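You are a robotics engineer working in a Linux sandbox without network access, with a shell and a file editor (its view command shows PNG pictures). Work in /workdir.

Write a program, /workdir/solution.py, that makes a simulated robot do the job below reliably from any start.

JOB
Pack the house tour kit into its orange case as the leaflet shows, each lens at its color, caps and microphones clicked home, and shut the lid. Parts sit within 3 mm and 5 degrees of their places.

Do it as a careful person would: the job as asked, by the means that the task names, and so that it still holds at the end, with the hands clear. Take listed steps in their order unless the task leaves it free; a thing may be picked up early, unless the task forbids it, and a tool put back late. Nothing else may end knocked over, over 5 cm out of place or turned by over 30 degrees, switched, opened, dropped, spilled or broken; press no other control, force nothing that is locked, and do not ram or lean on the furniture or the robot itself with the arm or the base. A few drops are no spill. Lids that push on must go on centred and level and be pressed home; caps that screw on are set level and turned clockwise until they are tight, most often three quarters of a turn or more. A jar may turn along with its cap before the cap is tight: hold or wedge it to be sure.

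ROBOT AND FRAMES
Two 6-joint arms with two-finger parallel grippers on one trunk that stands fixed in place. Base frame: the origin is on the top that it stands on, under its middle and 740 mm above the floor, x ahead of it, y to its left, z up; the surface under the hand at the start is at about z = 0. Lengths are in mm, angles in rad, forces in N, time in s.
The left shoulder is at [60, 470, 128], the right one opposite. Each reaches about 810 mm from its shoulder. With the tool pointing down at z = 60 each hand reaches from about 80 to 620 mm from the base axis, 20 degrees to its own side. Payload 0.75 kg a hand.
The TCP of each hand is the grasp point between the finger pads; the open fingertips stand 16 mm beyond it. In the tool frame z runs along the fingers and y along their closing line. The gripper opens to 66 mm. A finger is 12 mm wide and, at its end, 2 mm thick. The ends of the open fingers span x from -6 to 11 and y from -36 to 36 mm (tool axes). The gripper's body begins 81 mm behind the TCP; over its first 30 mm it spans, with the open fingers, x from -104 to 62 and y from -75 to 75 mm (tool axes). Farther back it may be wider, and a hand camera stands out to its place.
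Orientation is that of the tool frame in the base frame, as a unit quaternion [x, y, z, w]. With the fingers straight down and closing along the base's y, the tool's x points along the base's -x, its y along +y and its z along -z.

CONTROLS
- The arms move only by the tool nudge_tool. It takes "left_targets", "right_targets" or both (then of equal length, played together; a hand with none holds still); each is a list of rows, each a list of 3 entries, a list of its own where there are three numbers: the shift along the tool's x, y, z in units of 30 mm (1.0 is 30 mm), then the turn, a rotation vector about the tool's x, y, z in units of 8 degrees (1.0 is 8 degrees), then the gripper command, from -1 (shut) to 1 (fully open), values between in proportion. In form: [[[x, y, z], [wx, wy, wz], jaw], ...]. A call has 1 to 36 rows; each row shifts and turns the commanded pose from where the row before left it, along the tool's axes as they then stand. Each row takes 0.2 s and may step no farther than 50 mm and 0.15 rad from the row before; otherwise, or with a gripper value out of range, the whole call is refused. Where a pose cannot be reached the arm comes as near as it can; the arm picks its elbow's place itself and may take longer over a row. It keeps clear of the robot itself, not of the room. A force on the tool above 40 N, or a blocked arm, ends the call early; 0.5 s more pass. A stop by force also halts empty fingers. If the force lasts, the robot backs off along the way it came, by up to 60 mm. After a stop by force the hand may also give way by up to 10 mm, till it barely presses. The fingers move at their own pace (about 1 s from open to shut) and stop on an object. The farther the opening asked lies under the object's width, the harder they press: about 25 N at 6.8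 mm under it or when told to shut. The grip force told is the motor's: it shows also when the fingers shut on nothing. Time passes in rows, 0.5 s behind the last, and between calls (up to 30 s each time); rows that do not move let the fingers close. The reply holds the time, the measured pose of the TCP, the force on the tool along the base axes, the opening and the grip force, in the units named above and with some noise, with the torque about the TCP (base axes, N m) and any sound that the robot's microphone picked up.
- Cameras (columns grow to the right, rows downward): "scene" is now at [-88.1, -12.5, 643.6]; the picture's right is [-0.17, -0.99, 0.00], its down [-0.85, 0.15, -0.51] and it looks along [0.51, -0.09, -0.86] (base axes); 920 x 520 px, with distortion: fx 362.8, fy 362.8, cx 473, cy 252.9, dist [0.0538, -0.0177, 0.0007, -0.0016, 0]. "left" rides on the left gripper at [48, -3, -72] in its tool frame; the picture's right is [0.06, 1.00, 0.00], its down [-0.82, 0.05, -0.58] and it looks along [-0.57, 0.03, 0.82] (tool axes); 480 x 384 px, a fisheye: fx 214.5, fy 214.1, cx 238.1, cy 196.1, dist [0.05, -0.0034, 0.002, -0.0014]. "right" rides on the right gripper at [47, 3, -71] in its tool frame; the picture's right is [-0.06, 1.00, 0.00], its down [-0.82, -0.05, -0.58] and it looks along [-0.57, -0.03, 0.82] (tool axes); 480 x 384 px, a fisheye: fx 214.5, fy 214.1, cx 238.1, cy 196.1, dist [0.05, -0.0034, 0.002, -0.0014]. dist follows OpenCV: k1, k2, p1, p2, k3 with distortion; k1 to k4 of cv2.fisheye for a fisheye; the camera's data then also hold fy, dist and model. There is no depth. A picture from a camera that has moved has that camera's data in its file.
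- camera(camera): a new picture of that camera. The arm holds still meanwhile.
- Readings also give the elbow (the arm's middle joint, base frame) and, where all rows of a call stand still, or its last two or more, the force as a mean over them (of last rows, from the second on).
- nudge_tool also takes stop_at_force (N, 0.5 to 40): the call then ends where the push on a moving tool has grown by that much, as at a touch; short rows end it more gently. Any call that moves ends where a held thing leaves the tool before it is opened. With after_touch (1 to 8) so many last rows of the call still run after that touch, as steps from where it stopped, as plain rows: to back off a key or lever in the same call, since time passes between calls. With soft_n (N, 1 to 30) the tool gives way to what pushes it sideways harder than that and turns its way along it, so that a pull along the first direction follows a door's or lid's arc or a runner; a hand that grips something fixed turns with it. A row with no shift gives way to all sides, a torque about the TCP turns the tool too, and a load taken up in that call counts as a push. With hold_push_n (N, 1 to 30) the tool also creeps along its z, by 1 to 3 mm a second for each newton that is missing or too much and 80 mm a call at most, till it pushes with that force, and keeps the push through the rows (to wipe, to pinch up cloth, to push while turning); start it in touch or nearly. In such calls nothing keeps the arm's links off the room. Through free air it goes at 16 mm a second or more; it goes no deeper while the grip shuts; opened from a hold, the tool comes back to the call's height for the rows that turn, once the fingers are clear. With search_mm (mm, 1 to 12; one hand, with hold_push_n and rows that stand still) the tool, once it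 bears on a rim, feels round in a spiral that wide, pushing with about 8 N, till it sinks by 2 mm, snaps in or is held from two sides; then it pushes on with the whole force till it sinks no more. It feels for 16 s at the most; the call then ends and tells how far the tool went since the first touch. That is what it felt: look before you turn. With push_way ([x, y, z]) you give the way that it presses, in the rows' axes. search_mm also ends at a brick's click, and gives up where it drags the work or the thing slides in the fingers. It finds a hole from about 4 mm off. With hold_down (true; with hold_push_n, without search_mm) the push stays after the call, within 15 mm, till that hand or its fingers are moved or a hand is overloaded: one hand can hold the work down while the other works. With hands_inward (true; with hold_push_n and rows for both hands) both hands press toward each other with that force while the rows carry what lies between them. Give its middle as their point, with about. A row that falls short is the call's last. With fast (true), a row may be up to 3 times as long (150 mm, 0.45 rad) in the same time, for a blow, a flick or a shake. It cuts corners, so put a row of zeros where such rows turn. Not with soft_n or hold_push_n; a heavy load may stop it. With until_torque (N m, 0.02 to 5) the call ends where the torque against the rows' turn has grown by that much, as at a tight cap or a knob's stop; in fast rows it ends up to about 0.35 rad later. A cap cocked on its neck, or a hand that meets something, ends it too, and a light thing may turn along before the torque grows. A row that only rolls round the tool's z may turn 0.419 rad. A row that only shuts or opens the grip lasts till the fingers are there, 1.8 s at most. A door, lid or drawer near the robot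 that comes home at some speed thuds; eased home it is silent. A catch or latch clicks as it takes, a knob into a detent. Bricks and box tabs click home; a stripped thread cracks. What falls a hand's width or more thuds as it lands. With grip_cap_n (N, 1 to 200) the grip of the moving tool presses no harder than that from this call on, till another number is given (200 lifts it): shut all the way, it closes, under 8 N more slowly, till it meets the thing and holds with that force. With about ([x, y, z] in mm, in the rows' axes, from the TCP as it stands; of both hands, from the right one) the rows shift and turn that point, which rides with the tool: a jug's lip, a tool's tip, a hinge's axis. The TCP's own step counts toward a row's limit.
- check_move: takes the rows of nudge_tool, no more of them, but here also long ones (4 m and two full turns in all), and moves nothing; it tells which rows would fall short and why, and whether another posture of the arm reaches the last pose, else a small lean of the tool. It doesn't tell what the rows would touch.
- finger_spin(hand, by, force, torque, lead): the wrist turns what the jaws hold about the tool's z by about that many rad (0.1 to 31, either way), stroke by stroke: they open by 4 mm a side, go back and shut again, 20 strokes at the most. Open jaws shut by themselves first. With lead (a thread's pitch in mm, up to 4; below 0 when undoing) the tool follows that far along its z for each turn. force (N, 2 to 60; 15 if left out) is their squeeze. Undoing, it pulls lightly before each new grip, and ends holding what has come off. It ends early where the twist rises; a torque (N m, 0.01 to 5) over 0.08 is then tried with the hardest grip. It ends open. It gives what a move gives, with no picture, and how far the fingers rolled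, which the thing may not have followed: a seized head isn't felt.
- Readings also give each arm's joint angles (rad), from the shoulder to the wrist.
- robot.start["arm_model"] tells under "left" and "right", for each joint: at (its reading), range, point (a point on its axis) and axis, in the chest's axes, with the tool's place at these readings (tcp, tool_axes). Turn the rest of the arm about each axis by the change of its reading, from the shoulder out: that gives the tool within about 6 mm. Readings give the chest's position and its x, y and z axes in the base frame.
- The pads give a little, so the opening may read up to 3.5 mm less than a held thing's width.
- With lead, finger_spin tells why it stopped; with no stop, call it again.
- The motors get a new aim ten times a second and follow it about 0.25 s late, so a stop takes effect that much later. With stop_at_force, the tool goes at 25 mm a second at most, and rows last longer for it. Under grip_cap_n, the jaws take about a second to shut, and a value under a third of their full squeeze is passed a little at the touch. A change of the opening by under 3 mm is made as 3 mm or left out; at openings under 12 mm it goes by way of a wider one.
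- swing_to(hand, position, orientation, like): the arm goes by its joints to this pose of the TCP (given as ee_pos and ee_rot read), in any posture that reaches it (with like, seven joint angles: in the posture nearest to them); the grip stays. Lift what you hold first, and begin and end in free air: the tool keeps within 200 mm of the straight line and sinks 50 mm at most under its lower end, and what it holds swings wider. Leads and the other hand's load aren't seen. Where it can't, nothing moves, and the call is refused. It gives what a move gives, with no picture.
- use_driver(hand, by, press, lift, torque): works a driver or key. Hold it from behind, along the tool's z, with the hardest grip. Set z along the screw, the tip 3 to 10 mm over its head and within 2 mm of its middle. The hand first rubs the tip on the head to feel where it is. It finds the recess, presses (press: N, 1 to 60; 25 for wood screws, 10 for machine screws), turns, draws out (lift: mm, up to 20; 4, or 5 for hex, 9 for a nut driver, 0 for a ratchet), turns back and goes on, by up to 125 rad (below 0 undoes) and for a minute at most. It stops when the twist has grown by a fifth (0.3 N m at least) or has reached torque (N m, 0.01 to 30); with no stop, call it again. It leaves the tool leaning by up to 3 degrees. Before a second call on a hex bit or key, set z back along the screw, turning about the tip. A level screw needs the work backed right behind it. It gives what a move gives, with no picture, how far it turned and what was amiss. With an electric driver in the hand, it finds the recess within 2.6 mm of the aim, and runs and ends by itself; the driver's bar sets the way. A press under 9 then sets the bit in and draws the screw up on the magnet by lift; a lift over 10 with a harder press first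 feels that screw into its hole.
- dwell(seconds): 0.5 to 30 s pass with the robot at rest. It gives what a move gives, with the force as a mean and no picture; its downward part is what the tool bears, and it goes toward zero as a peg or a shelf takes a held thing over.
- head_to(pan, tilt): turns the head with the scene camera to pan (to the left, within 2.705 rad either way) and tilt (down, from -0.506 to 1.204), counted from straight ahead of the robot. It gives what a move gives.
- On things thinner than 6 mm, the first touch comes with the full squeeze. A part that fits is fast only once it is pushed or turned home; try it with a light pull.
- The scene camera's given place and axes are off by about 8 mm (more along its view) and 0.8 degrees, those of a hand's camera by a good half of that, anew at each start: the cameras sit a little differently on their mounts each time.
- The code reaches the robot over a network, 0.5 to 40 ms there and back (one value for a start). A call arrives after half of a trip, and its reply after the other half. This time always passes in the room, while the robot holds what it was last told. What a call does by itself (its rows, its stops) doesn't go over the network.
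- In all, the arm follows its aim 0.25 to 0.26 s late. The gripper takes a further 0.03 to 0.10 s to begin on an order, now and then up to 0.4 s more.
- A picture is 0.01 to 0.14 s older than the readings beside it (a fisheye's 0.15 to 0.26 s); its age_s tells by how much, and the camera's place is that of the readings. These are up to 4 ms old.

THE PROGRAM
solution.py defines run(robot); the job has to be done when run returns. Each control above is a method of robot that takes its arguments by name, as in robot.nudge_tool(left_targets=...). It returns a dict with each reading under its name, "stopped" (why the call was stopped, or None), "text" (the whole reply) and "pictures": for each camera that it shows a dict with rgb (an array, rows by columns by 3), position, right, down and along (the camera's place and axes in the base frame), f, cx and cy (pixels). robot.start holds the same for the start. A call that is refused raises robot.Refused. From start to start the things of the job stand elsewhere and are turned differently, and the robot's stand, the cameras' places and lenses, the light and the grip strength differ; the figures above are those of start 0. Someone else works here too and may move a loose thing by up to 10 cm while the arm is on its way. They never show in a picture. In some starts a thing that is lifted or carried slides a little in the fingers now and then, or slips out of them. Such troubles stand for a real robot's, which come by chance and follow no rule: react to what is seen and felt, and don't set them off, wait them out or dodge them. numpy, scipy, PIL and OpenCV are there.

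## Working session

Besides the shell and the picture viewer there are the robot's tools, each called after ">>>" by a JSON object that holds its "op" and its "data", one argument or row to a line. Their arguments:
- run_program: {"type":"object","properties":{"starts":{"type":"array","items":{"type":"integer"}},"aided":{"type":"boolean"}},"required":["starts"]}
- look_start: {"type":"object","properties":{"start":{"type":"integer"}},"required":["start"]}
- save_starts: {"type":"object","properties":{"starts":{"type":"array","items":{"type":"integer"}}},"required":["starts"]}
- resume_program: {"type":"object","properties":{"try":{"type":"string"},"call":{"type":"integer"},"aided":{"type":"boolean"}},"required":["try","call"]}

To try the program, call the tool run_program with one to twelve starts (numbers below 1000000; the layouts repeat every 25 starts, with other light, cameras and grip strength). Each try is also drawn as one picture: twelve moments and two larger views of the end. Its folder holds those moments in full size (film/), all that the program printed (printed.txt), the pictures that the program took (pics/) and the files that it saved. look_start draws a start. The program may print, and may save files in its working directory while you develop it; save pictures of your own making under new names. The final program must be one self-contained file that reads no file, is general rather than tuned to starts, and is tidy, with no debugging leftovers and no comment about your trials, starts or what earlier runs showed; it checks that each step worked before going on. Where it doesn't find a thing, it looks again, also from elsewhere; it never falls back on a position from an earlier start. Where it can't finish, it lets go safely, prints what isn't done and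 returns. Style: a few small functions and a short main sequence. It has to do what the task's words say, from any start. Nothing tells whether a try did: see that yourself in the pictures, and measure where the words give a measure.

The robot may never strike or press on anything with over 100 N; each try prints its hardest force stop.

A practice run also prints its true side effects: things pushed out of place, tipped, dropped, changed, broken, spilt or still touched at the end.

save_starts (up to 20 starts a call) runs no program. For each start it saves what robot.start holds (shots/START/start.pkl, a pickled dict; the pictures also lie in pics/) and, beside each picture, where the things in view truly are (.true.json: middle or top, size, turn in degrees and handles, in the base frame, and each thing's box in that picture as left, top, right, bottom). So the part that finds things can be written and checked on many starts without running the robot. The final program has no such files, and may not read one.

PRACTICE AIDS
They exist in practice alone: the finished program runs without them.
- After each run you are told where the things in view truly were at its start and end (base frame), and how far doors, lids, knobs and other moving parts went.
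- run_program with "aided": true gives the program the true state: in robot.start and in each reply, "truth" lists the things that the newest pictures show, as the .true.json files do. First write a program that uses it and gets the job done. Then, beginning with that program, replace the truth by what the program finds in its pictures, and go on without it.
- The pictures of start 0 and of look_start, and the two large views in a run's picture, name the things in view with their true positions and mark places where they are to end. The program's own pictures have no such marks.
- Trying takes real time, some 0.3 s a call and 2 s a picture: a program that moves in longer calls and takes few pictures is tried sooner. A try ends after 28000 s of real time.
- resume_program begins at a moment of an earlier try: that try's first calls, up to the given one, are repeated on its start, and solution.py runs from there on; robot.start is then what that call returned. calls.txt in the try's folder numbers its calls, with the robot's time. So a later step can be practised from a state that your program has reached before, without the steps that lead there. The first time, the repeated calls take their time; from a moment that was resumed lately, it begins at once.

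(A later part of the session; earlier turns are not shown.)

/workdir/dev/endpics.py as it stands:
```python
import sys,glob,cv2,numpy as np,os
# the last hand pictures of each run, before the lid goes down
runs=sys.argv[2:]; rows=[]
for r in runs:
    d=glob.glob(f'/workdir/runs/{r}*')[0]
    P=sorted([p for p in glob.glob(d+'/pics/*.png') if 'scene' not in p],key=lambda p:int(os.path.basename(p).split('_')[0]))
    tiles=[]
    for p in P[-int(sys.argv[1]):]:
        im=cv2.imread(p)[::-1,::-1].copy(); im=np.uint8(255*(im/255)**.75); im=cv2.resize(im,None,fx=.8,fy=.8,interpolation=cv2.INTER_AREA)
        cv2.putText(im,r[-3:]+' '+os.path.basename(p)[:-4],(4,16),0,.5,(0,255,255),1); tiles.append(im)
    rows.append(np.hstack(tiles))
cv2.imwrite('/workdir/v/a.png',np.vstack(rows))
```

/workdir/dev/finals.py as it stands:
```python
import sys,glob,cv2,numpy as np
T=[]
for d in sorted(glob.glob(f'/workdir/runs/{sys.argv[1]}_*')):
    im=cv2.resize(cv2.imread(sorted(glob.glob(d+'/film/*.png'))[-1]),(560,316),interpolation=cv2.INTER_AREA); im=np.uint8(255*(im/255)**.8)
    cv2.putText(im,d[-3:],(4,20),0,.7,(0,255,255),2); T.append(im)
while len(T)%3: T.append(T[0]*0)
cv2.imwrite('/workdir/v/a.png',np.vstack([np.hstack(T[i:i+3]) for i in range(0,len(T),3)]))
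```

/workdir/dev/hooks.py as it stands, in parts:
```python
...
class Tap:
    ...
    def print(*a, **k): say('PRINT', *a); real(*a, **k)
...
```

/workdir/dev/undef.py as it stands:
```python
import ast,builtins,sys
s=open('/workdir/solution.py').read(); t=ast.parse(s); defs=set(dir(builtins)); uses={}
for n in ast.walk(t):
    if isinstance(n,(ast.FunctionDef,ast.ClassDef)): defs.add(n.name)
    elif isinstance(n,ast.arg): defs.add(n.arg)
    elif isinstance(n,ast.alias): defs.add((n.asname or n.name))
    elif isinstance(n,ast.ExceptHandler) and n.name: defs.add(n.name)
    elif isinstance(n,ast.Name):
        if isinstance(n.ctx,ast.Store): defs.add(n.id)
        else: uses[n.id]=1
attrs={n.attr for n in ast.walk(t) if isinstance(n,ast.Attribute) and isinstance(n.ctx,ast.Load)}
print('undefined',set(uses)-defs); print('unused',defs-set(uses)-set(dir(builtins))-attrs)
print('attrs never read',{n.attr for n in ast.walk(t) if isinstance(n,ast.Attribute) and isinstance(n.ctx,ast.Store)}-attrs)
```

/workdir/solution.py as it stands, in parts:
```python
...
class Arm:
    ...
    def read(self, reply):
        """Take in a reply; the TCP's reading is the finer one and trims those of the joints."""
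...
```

```bash
cd /workdir; md5sum solution.py runs/034_start369/solution.py runs/033_start327/solution.py; python3 - <<'EOF'
import numpy as np
src=open('/workdir/dev/endcheck033.py').read()
D={349:((363,-114,-18),[('green',301,-143,37,0),('red',353,-161,31,0),('charger',429,-187,33,-18),('battery',312,-92,31,-18),('light',387,-114,31,-18),('camera',468,-98,31,-18),('tripod',322,-45,34,-18),('cap',353,-161,50,0),('cap',248,-125,50,0),('cap',301,-143,50,0),('mic',411,-180,46,162),('mic',447,-193,46,162)]),
350:((257,-64,-89),[('blue',207,39,35,0),('charger',210,-150,33,-89),('battery',258,42,31,-89),('battery',260,-8,31,91),('light',265,-86,31,-89),('camera',307,-158,31,-88),('tripod',308,-3,34,-89),('cap',209,-71,50,0),('cap',208,-16,50,0),('cap',207,39,50,0)]),
351:((328,61,-72),[('charger',308,-35,33,-72),('battery',299,162,31,108),('battery',315,114,31,-72),('light',342,42,31,-72),('camera',402,-15,31,-72),('tripod',359,134,34,-72),('cap',267,93,50,0),('cap',284,40,50,0),('cap',250,145,50,0),('mic',302,-17,46,108),('mic',314,-53,46,-72)]),
353:((387,-19,-25),[('blue',271,-18,35,0),('charger',443,-99,33,-25),('battery',339,8,31,-25),('battery',293,29,31,155),('light',410,-21,31,-26),('camera',493,-16,31,-25),('tripod',353,53,34,-25),('cap',371,-65,50,0),('cap',321,-42,50,0),('cap',271,-18,50,0)]),
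357:((345,24,-89),[('blue',297,128,35,0),('green',297,73,37,0),('red',298,18,31,0),('charger',299,-61,33,91),('battery',349,130,31,91),('battery',349,80,31,91),('light',354,2,31,-90),('camera',394,-70,31,-89),('tripod',397,85,34,-89),('cap',298,18,50,0),('cap',297,73,50,0),('cap',297,128,50,0),('mic',298,-42,46,-89),('mic',299,-80,46,-89)]),
358:((263,-107,-76),[('red',218,-124,31,0),('charger',237,-201,33,104),('cap',218,-124,50,0),('cap',205,-71,50,0),('mic',233,-182,46,-76)]),
360:((254,-25,-38),[('blue',142,2,35,0),('charger',291,-115,33,-39),('battery',174,44,31,142),('battery',214,13,31,-38),('light',277,-32,31,-39),('tripod',240,54,34,-38),('cap',229,-66,50,0),('cap',186,-32,50,0),('cap',142,2,50,0),('mic',276,-103,46,141)]),
362:((288,-49,-89),[('blue',238,55,35,0),('charger',241,-134,33,91),('battery',290,57,31,-89),('battery',291,7,31,91),('light',296,-70,31,-90),('camera',337,-143,31,-89),('tripod',338,13,34,-89),('cap',240,-55,50,0),('cap',238,55,50,0),('cap',238,0,50,0)]),
367:((353,-48,-70),[('charger',337,-144,33,110)]),
369:((255,-29,19),[('blue',172,-109,35,0),('battery',202,-42,31,-161),('battery',155,-59,31,19),('light',274,-14,31,20),('camera',329,47,31,19),('tripod',182,1,34,19),('cap',172,-109,50,0),('cap',224,-91,50,0),('cap',276,-73,50,0),('mic',334,-52,46,-161)])}
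exec(src[src.index('S=dict'):])
EOF
python3 dev/endpics.py 5 034_start354 034_start355 034_start367 034_start358; cp v/a.png v/b.png
python3 dev/endpics.py 2 034_start349 034_start350 034_start351 034_start353; cp v/a.png v/c1.png
python3 dev/endpics.py 2 034_start357 034_start360 034_start362 034_start369; python3 -c "
import cv2,numpy as np
cv2.imwrite('/workdir/v/c.png',np.hstack([cv2.imread('/workdir/v/c1.png'),cv2.imread('/workdir/v/a.png')]))"
python3 dev/finals.py 034; grep -l "Not done" runs/03[34]_*/printed.txt; grep -c Setback runs/03[34]_*/printed.txt | grep -v ':0'
```

```text
2271393e21e2580637addb1c0dd3995e  solution.py
2271393e21e2580637addb1c0dd3995e  runs/034_start369/solution.py
2271393e21e2580637addb1c0dd3995e  runs/033_start327/solution.py
349 12 parts listed; worst sideways, height, turn: [2.2 0.  0. ]
350 10 parts listed; worst sideways, height, turn: [1.5 0.  1. ]
351 11 parts listed; worst sideways, height, turn: [1.4 0.  0. ]
353 10 parts listed; worst sideways, height, turn: [1.7 0.  1. ]
357 14 parts listed; worst sideways, height, turn: [2.1 0.  1. ]
358 5 parts listed; worst sideways, height, turn: [1.2 0.  0. ]
360 10 parts listed; worst sideways, height, turn: [1.7 0.  1. ]
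362 10 parts listed; worst sideways, height, turn: [1.5 0.  1. ]
367 1 parts listed; worst sideways, height, turn: [0.3 0.  0. ]
369 10 parts listed; worst sideways, height, turn: [1.2 0.  1. ]
runs/033_start331/printed.txt:2
runs/033_start334/printed.txt:2
runs/033_start341/printed.txt:5
runs/033_start345/printed.txt:2
runs/033_start346/printed.txt:1
runs/034_start349/printed.txt:2
runs/034_start357/printed.txt:2
runs/034_start367/printed.txt:1
```

View /workdir/v/b.png

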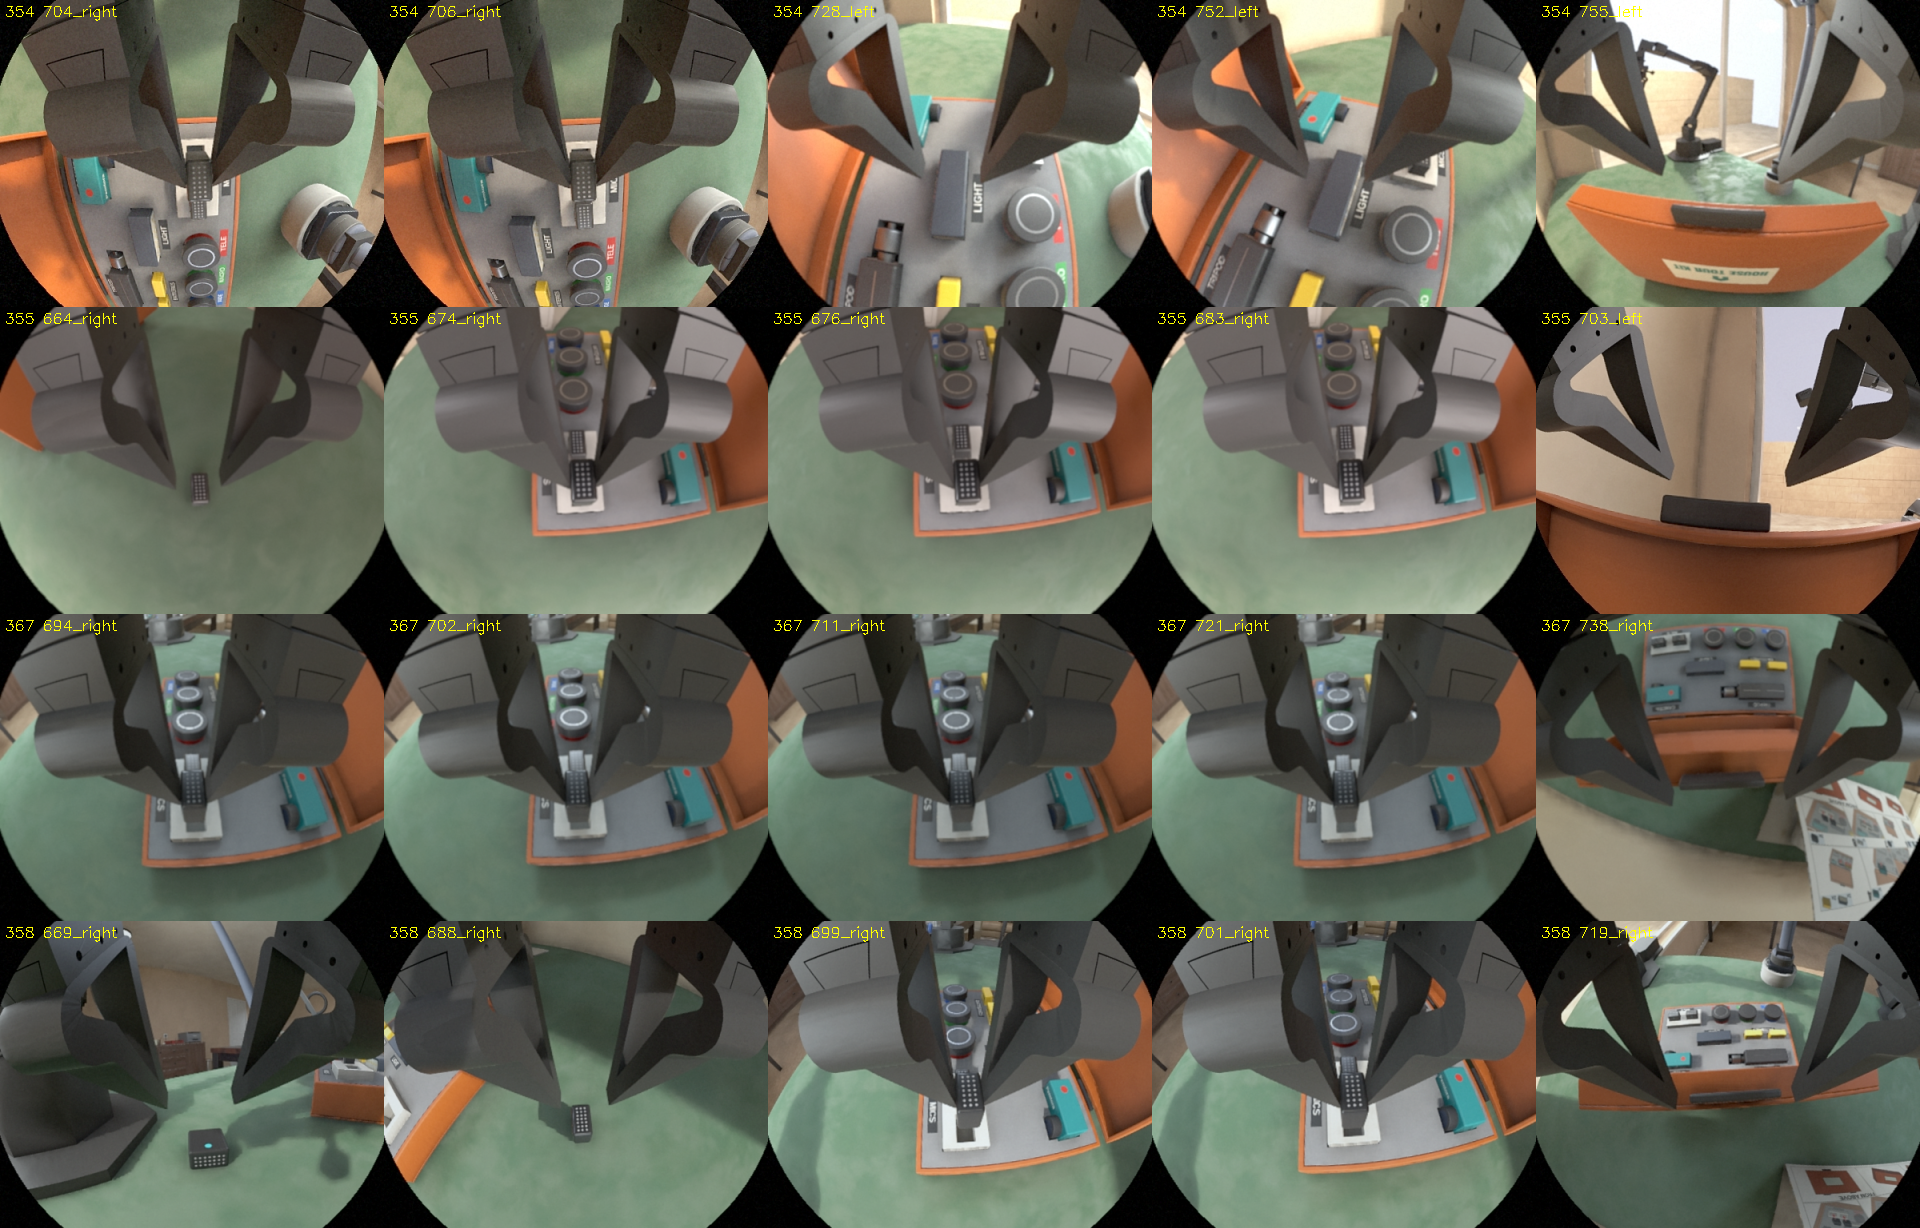

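View /workdir/v/c.png

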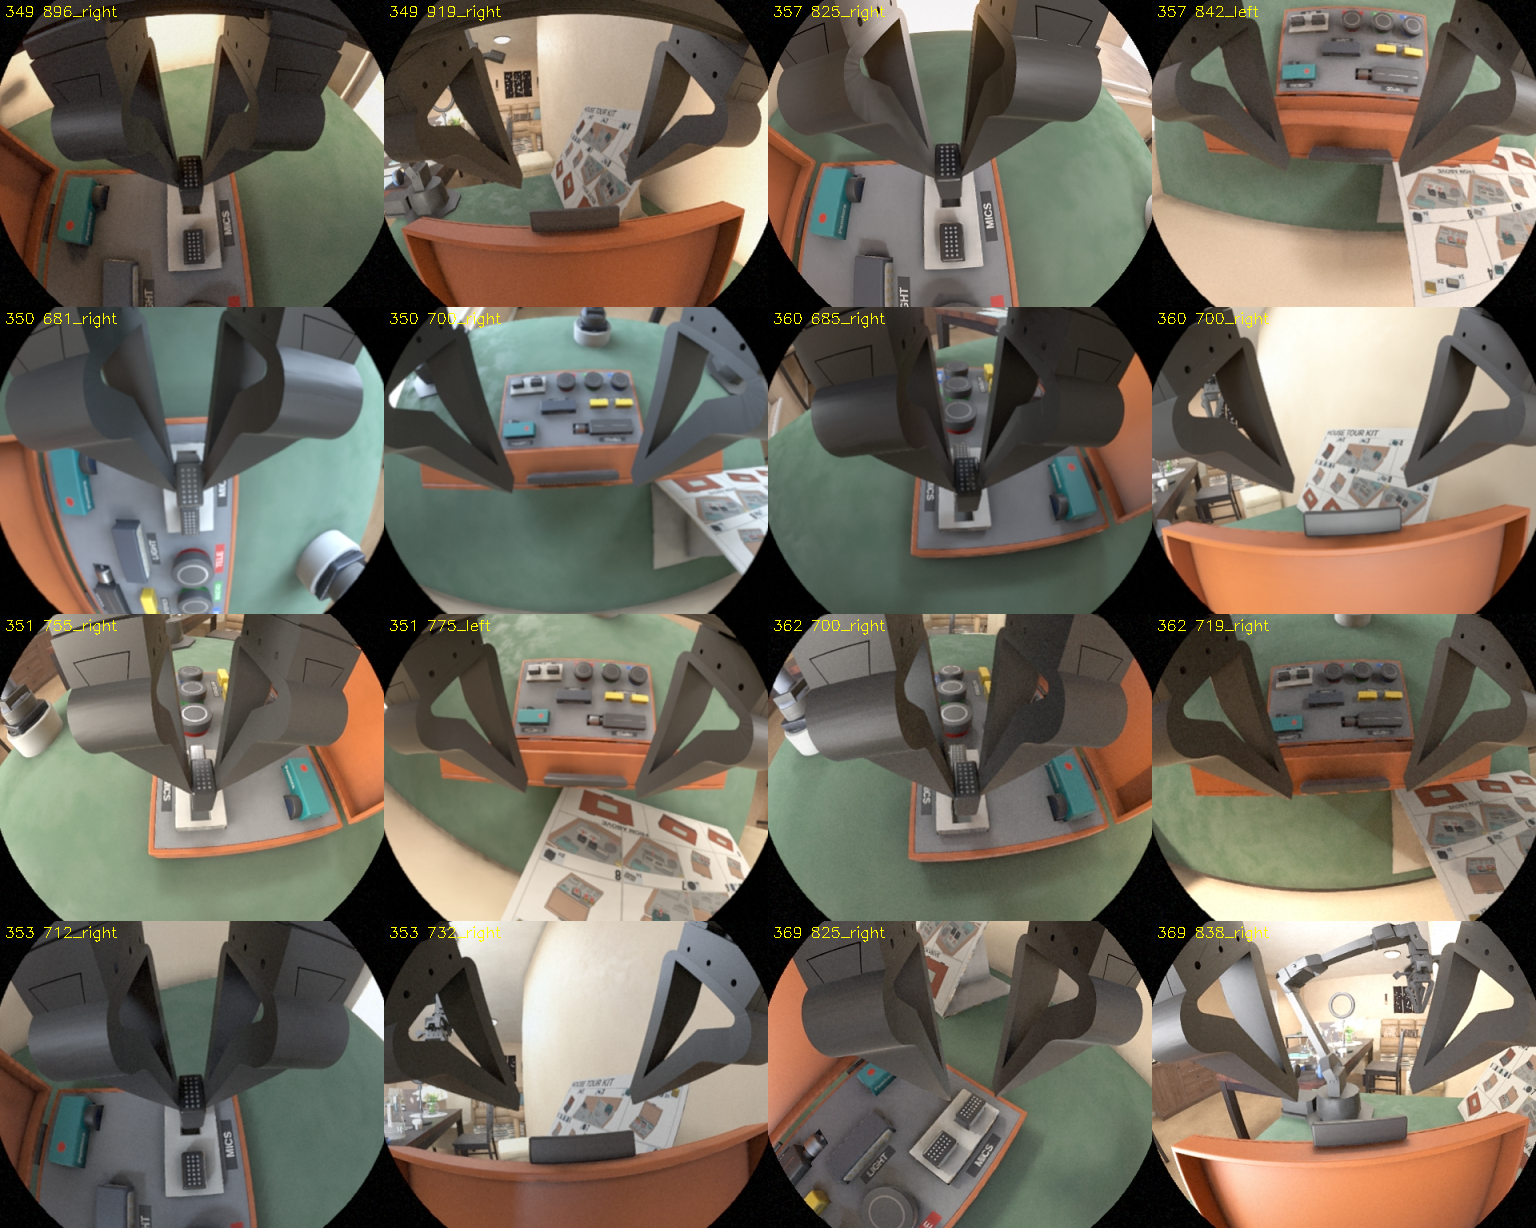

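View /workdir/v/a.png

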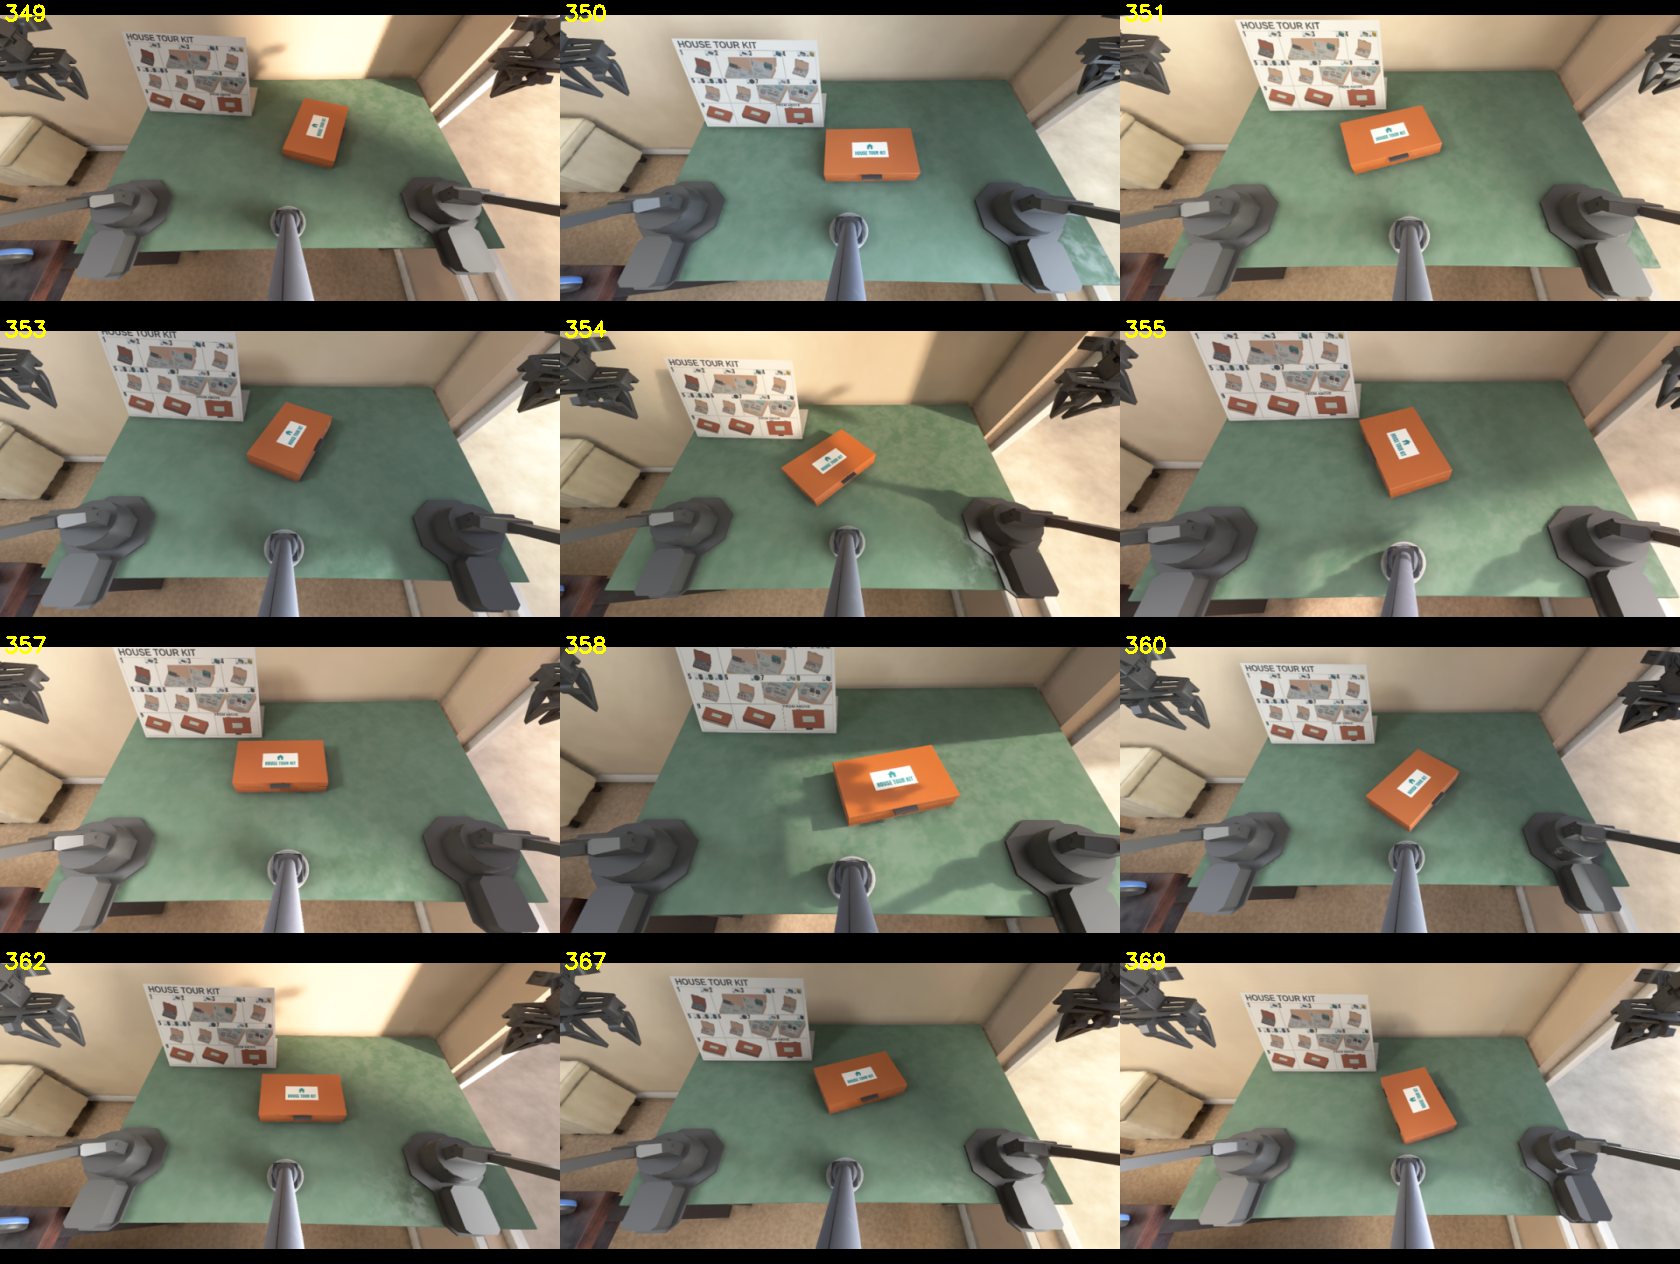

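```bash
cd /workdir; python3 - <<'EOF'
import glob,os,cv2,numpy as np
T=[]
for r in ('033_start341','034_start349','033_start346'):
    P=sorted(glob.glob(f'/workdir/runs/{r}/pics/*scene.png'),key=lambda p:int(os.path.basename(p).split('_')[0]))
    print(r,[os.path.basename(p) for p in P])
    for p in P[1:]:
        im=cv2.imread(p)[90:350,290:690]; im=cv2.resize(np.uint8(255*(im/255)**.75),None,fx=1.2,fy=1.2,interpolation=cv2.INTER_CUBIC)
        cv2.putText(im,r[-3:]+' '+os.path.basename(p)[:-4],(4,18),0,.6,(0,255,255),2); T.append(im)
while len(T)%4: T.append(T[0]*0)
cv2.imwrite('/workdir/v/a.png',np.vstack([np.hstack(T[i:i+4]) for i in range(0,len(T),4)]))
EOF
python3 dev/undef.py; awk 'length>120' solution.py; md5sum solution.py
```

```text
033_start341 ['000_scene.png', '007_scene.png', '085_scene.png', '507_scene.png', '601_scene.png', '654_scene.png', '677_scene.png', '682_scene.png']
034_start349 ['000_scene.png', '007_scene.png', '346_scene.png', '670_scene.png', '683_scene.png', '722_scene.png']
033_start346 ['000_scene.png', '007_scene.png', '283_scene.png']
undefined set()
unused {'run', '_'}
attrs never read set()
2271393e21e2580637addb1c0dd3995e  solution.py
```

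View /workdir/v/a.png

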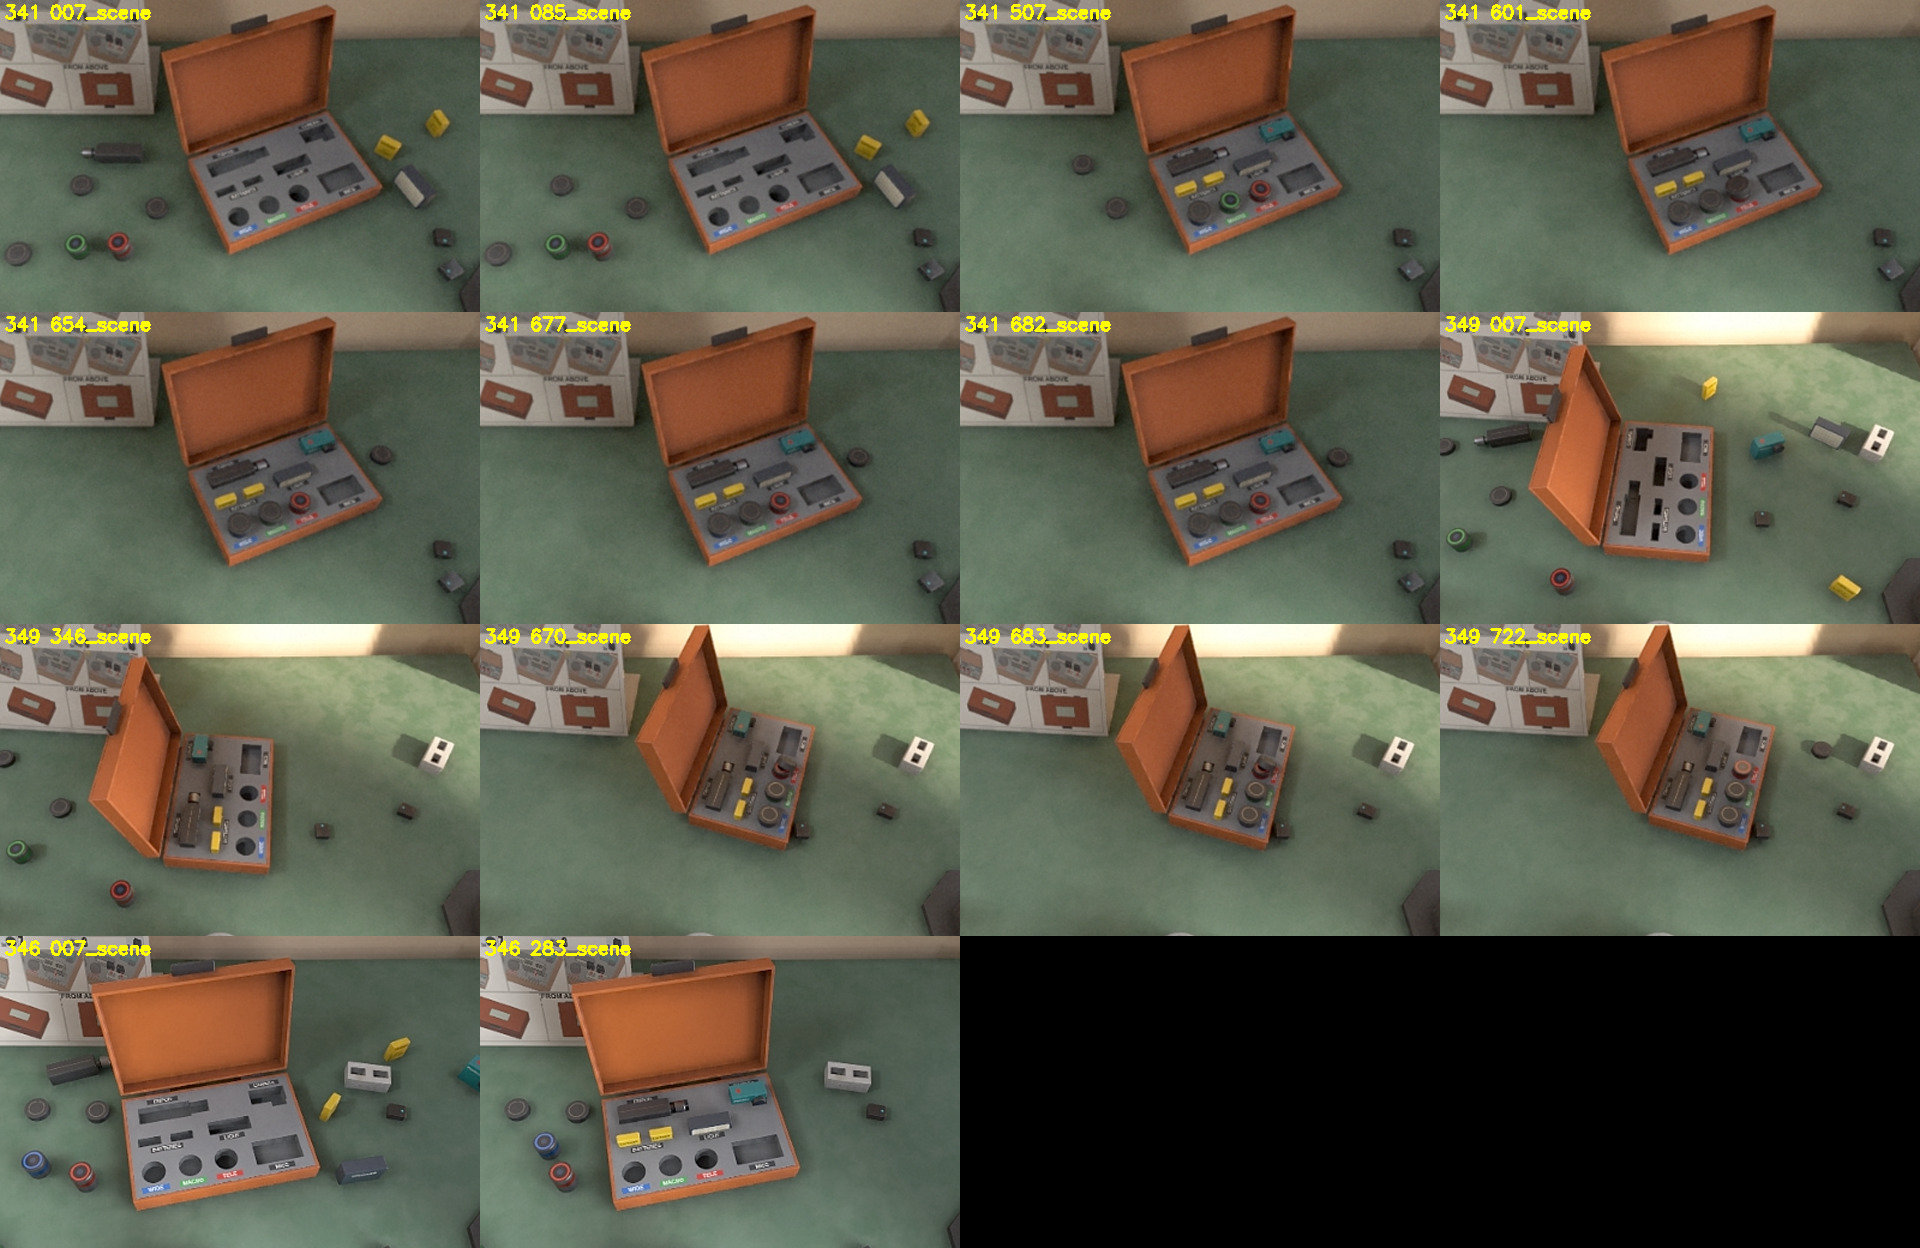

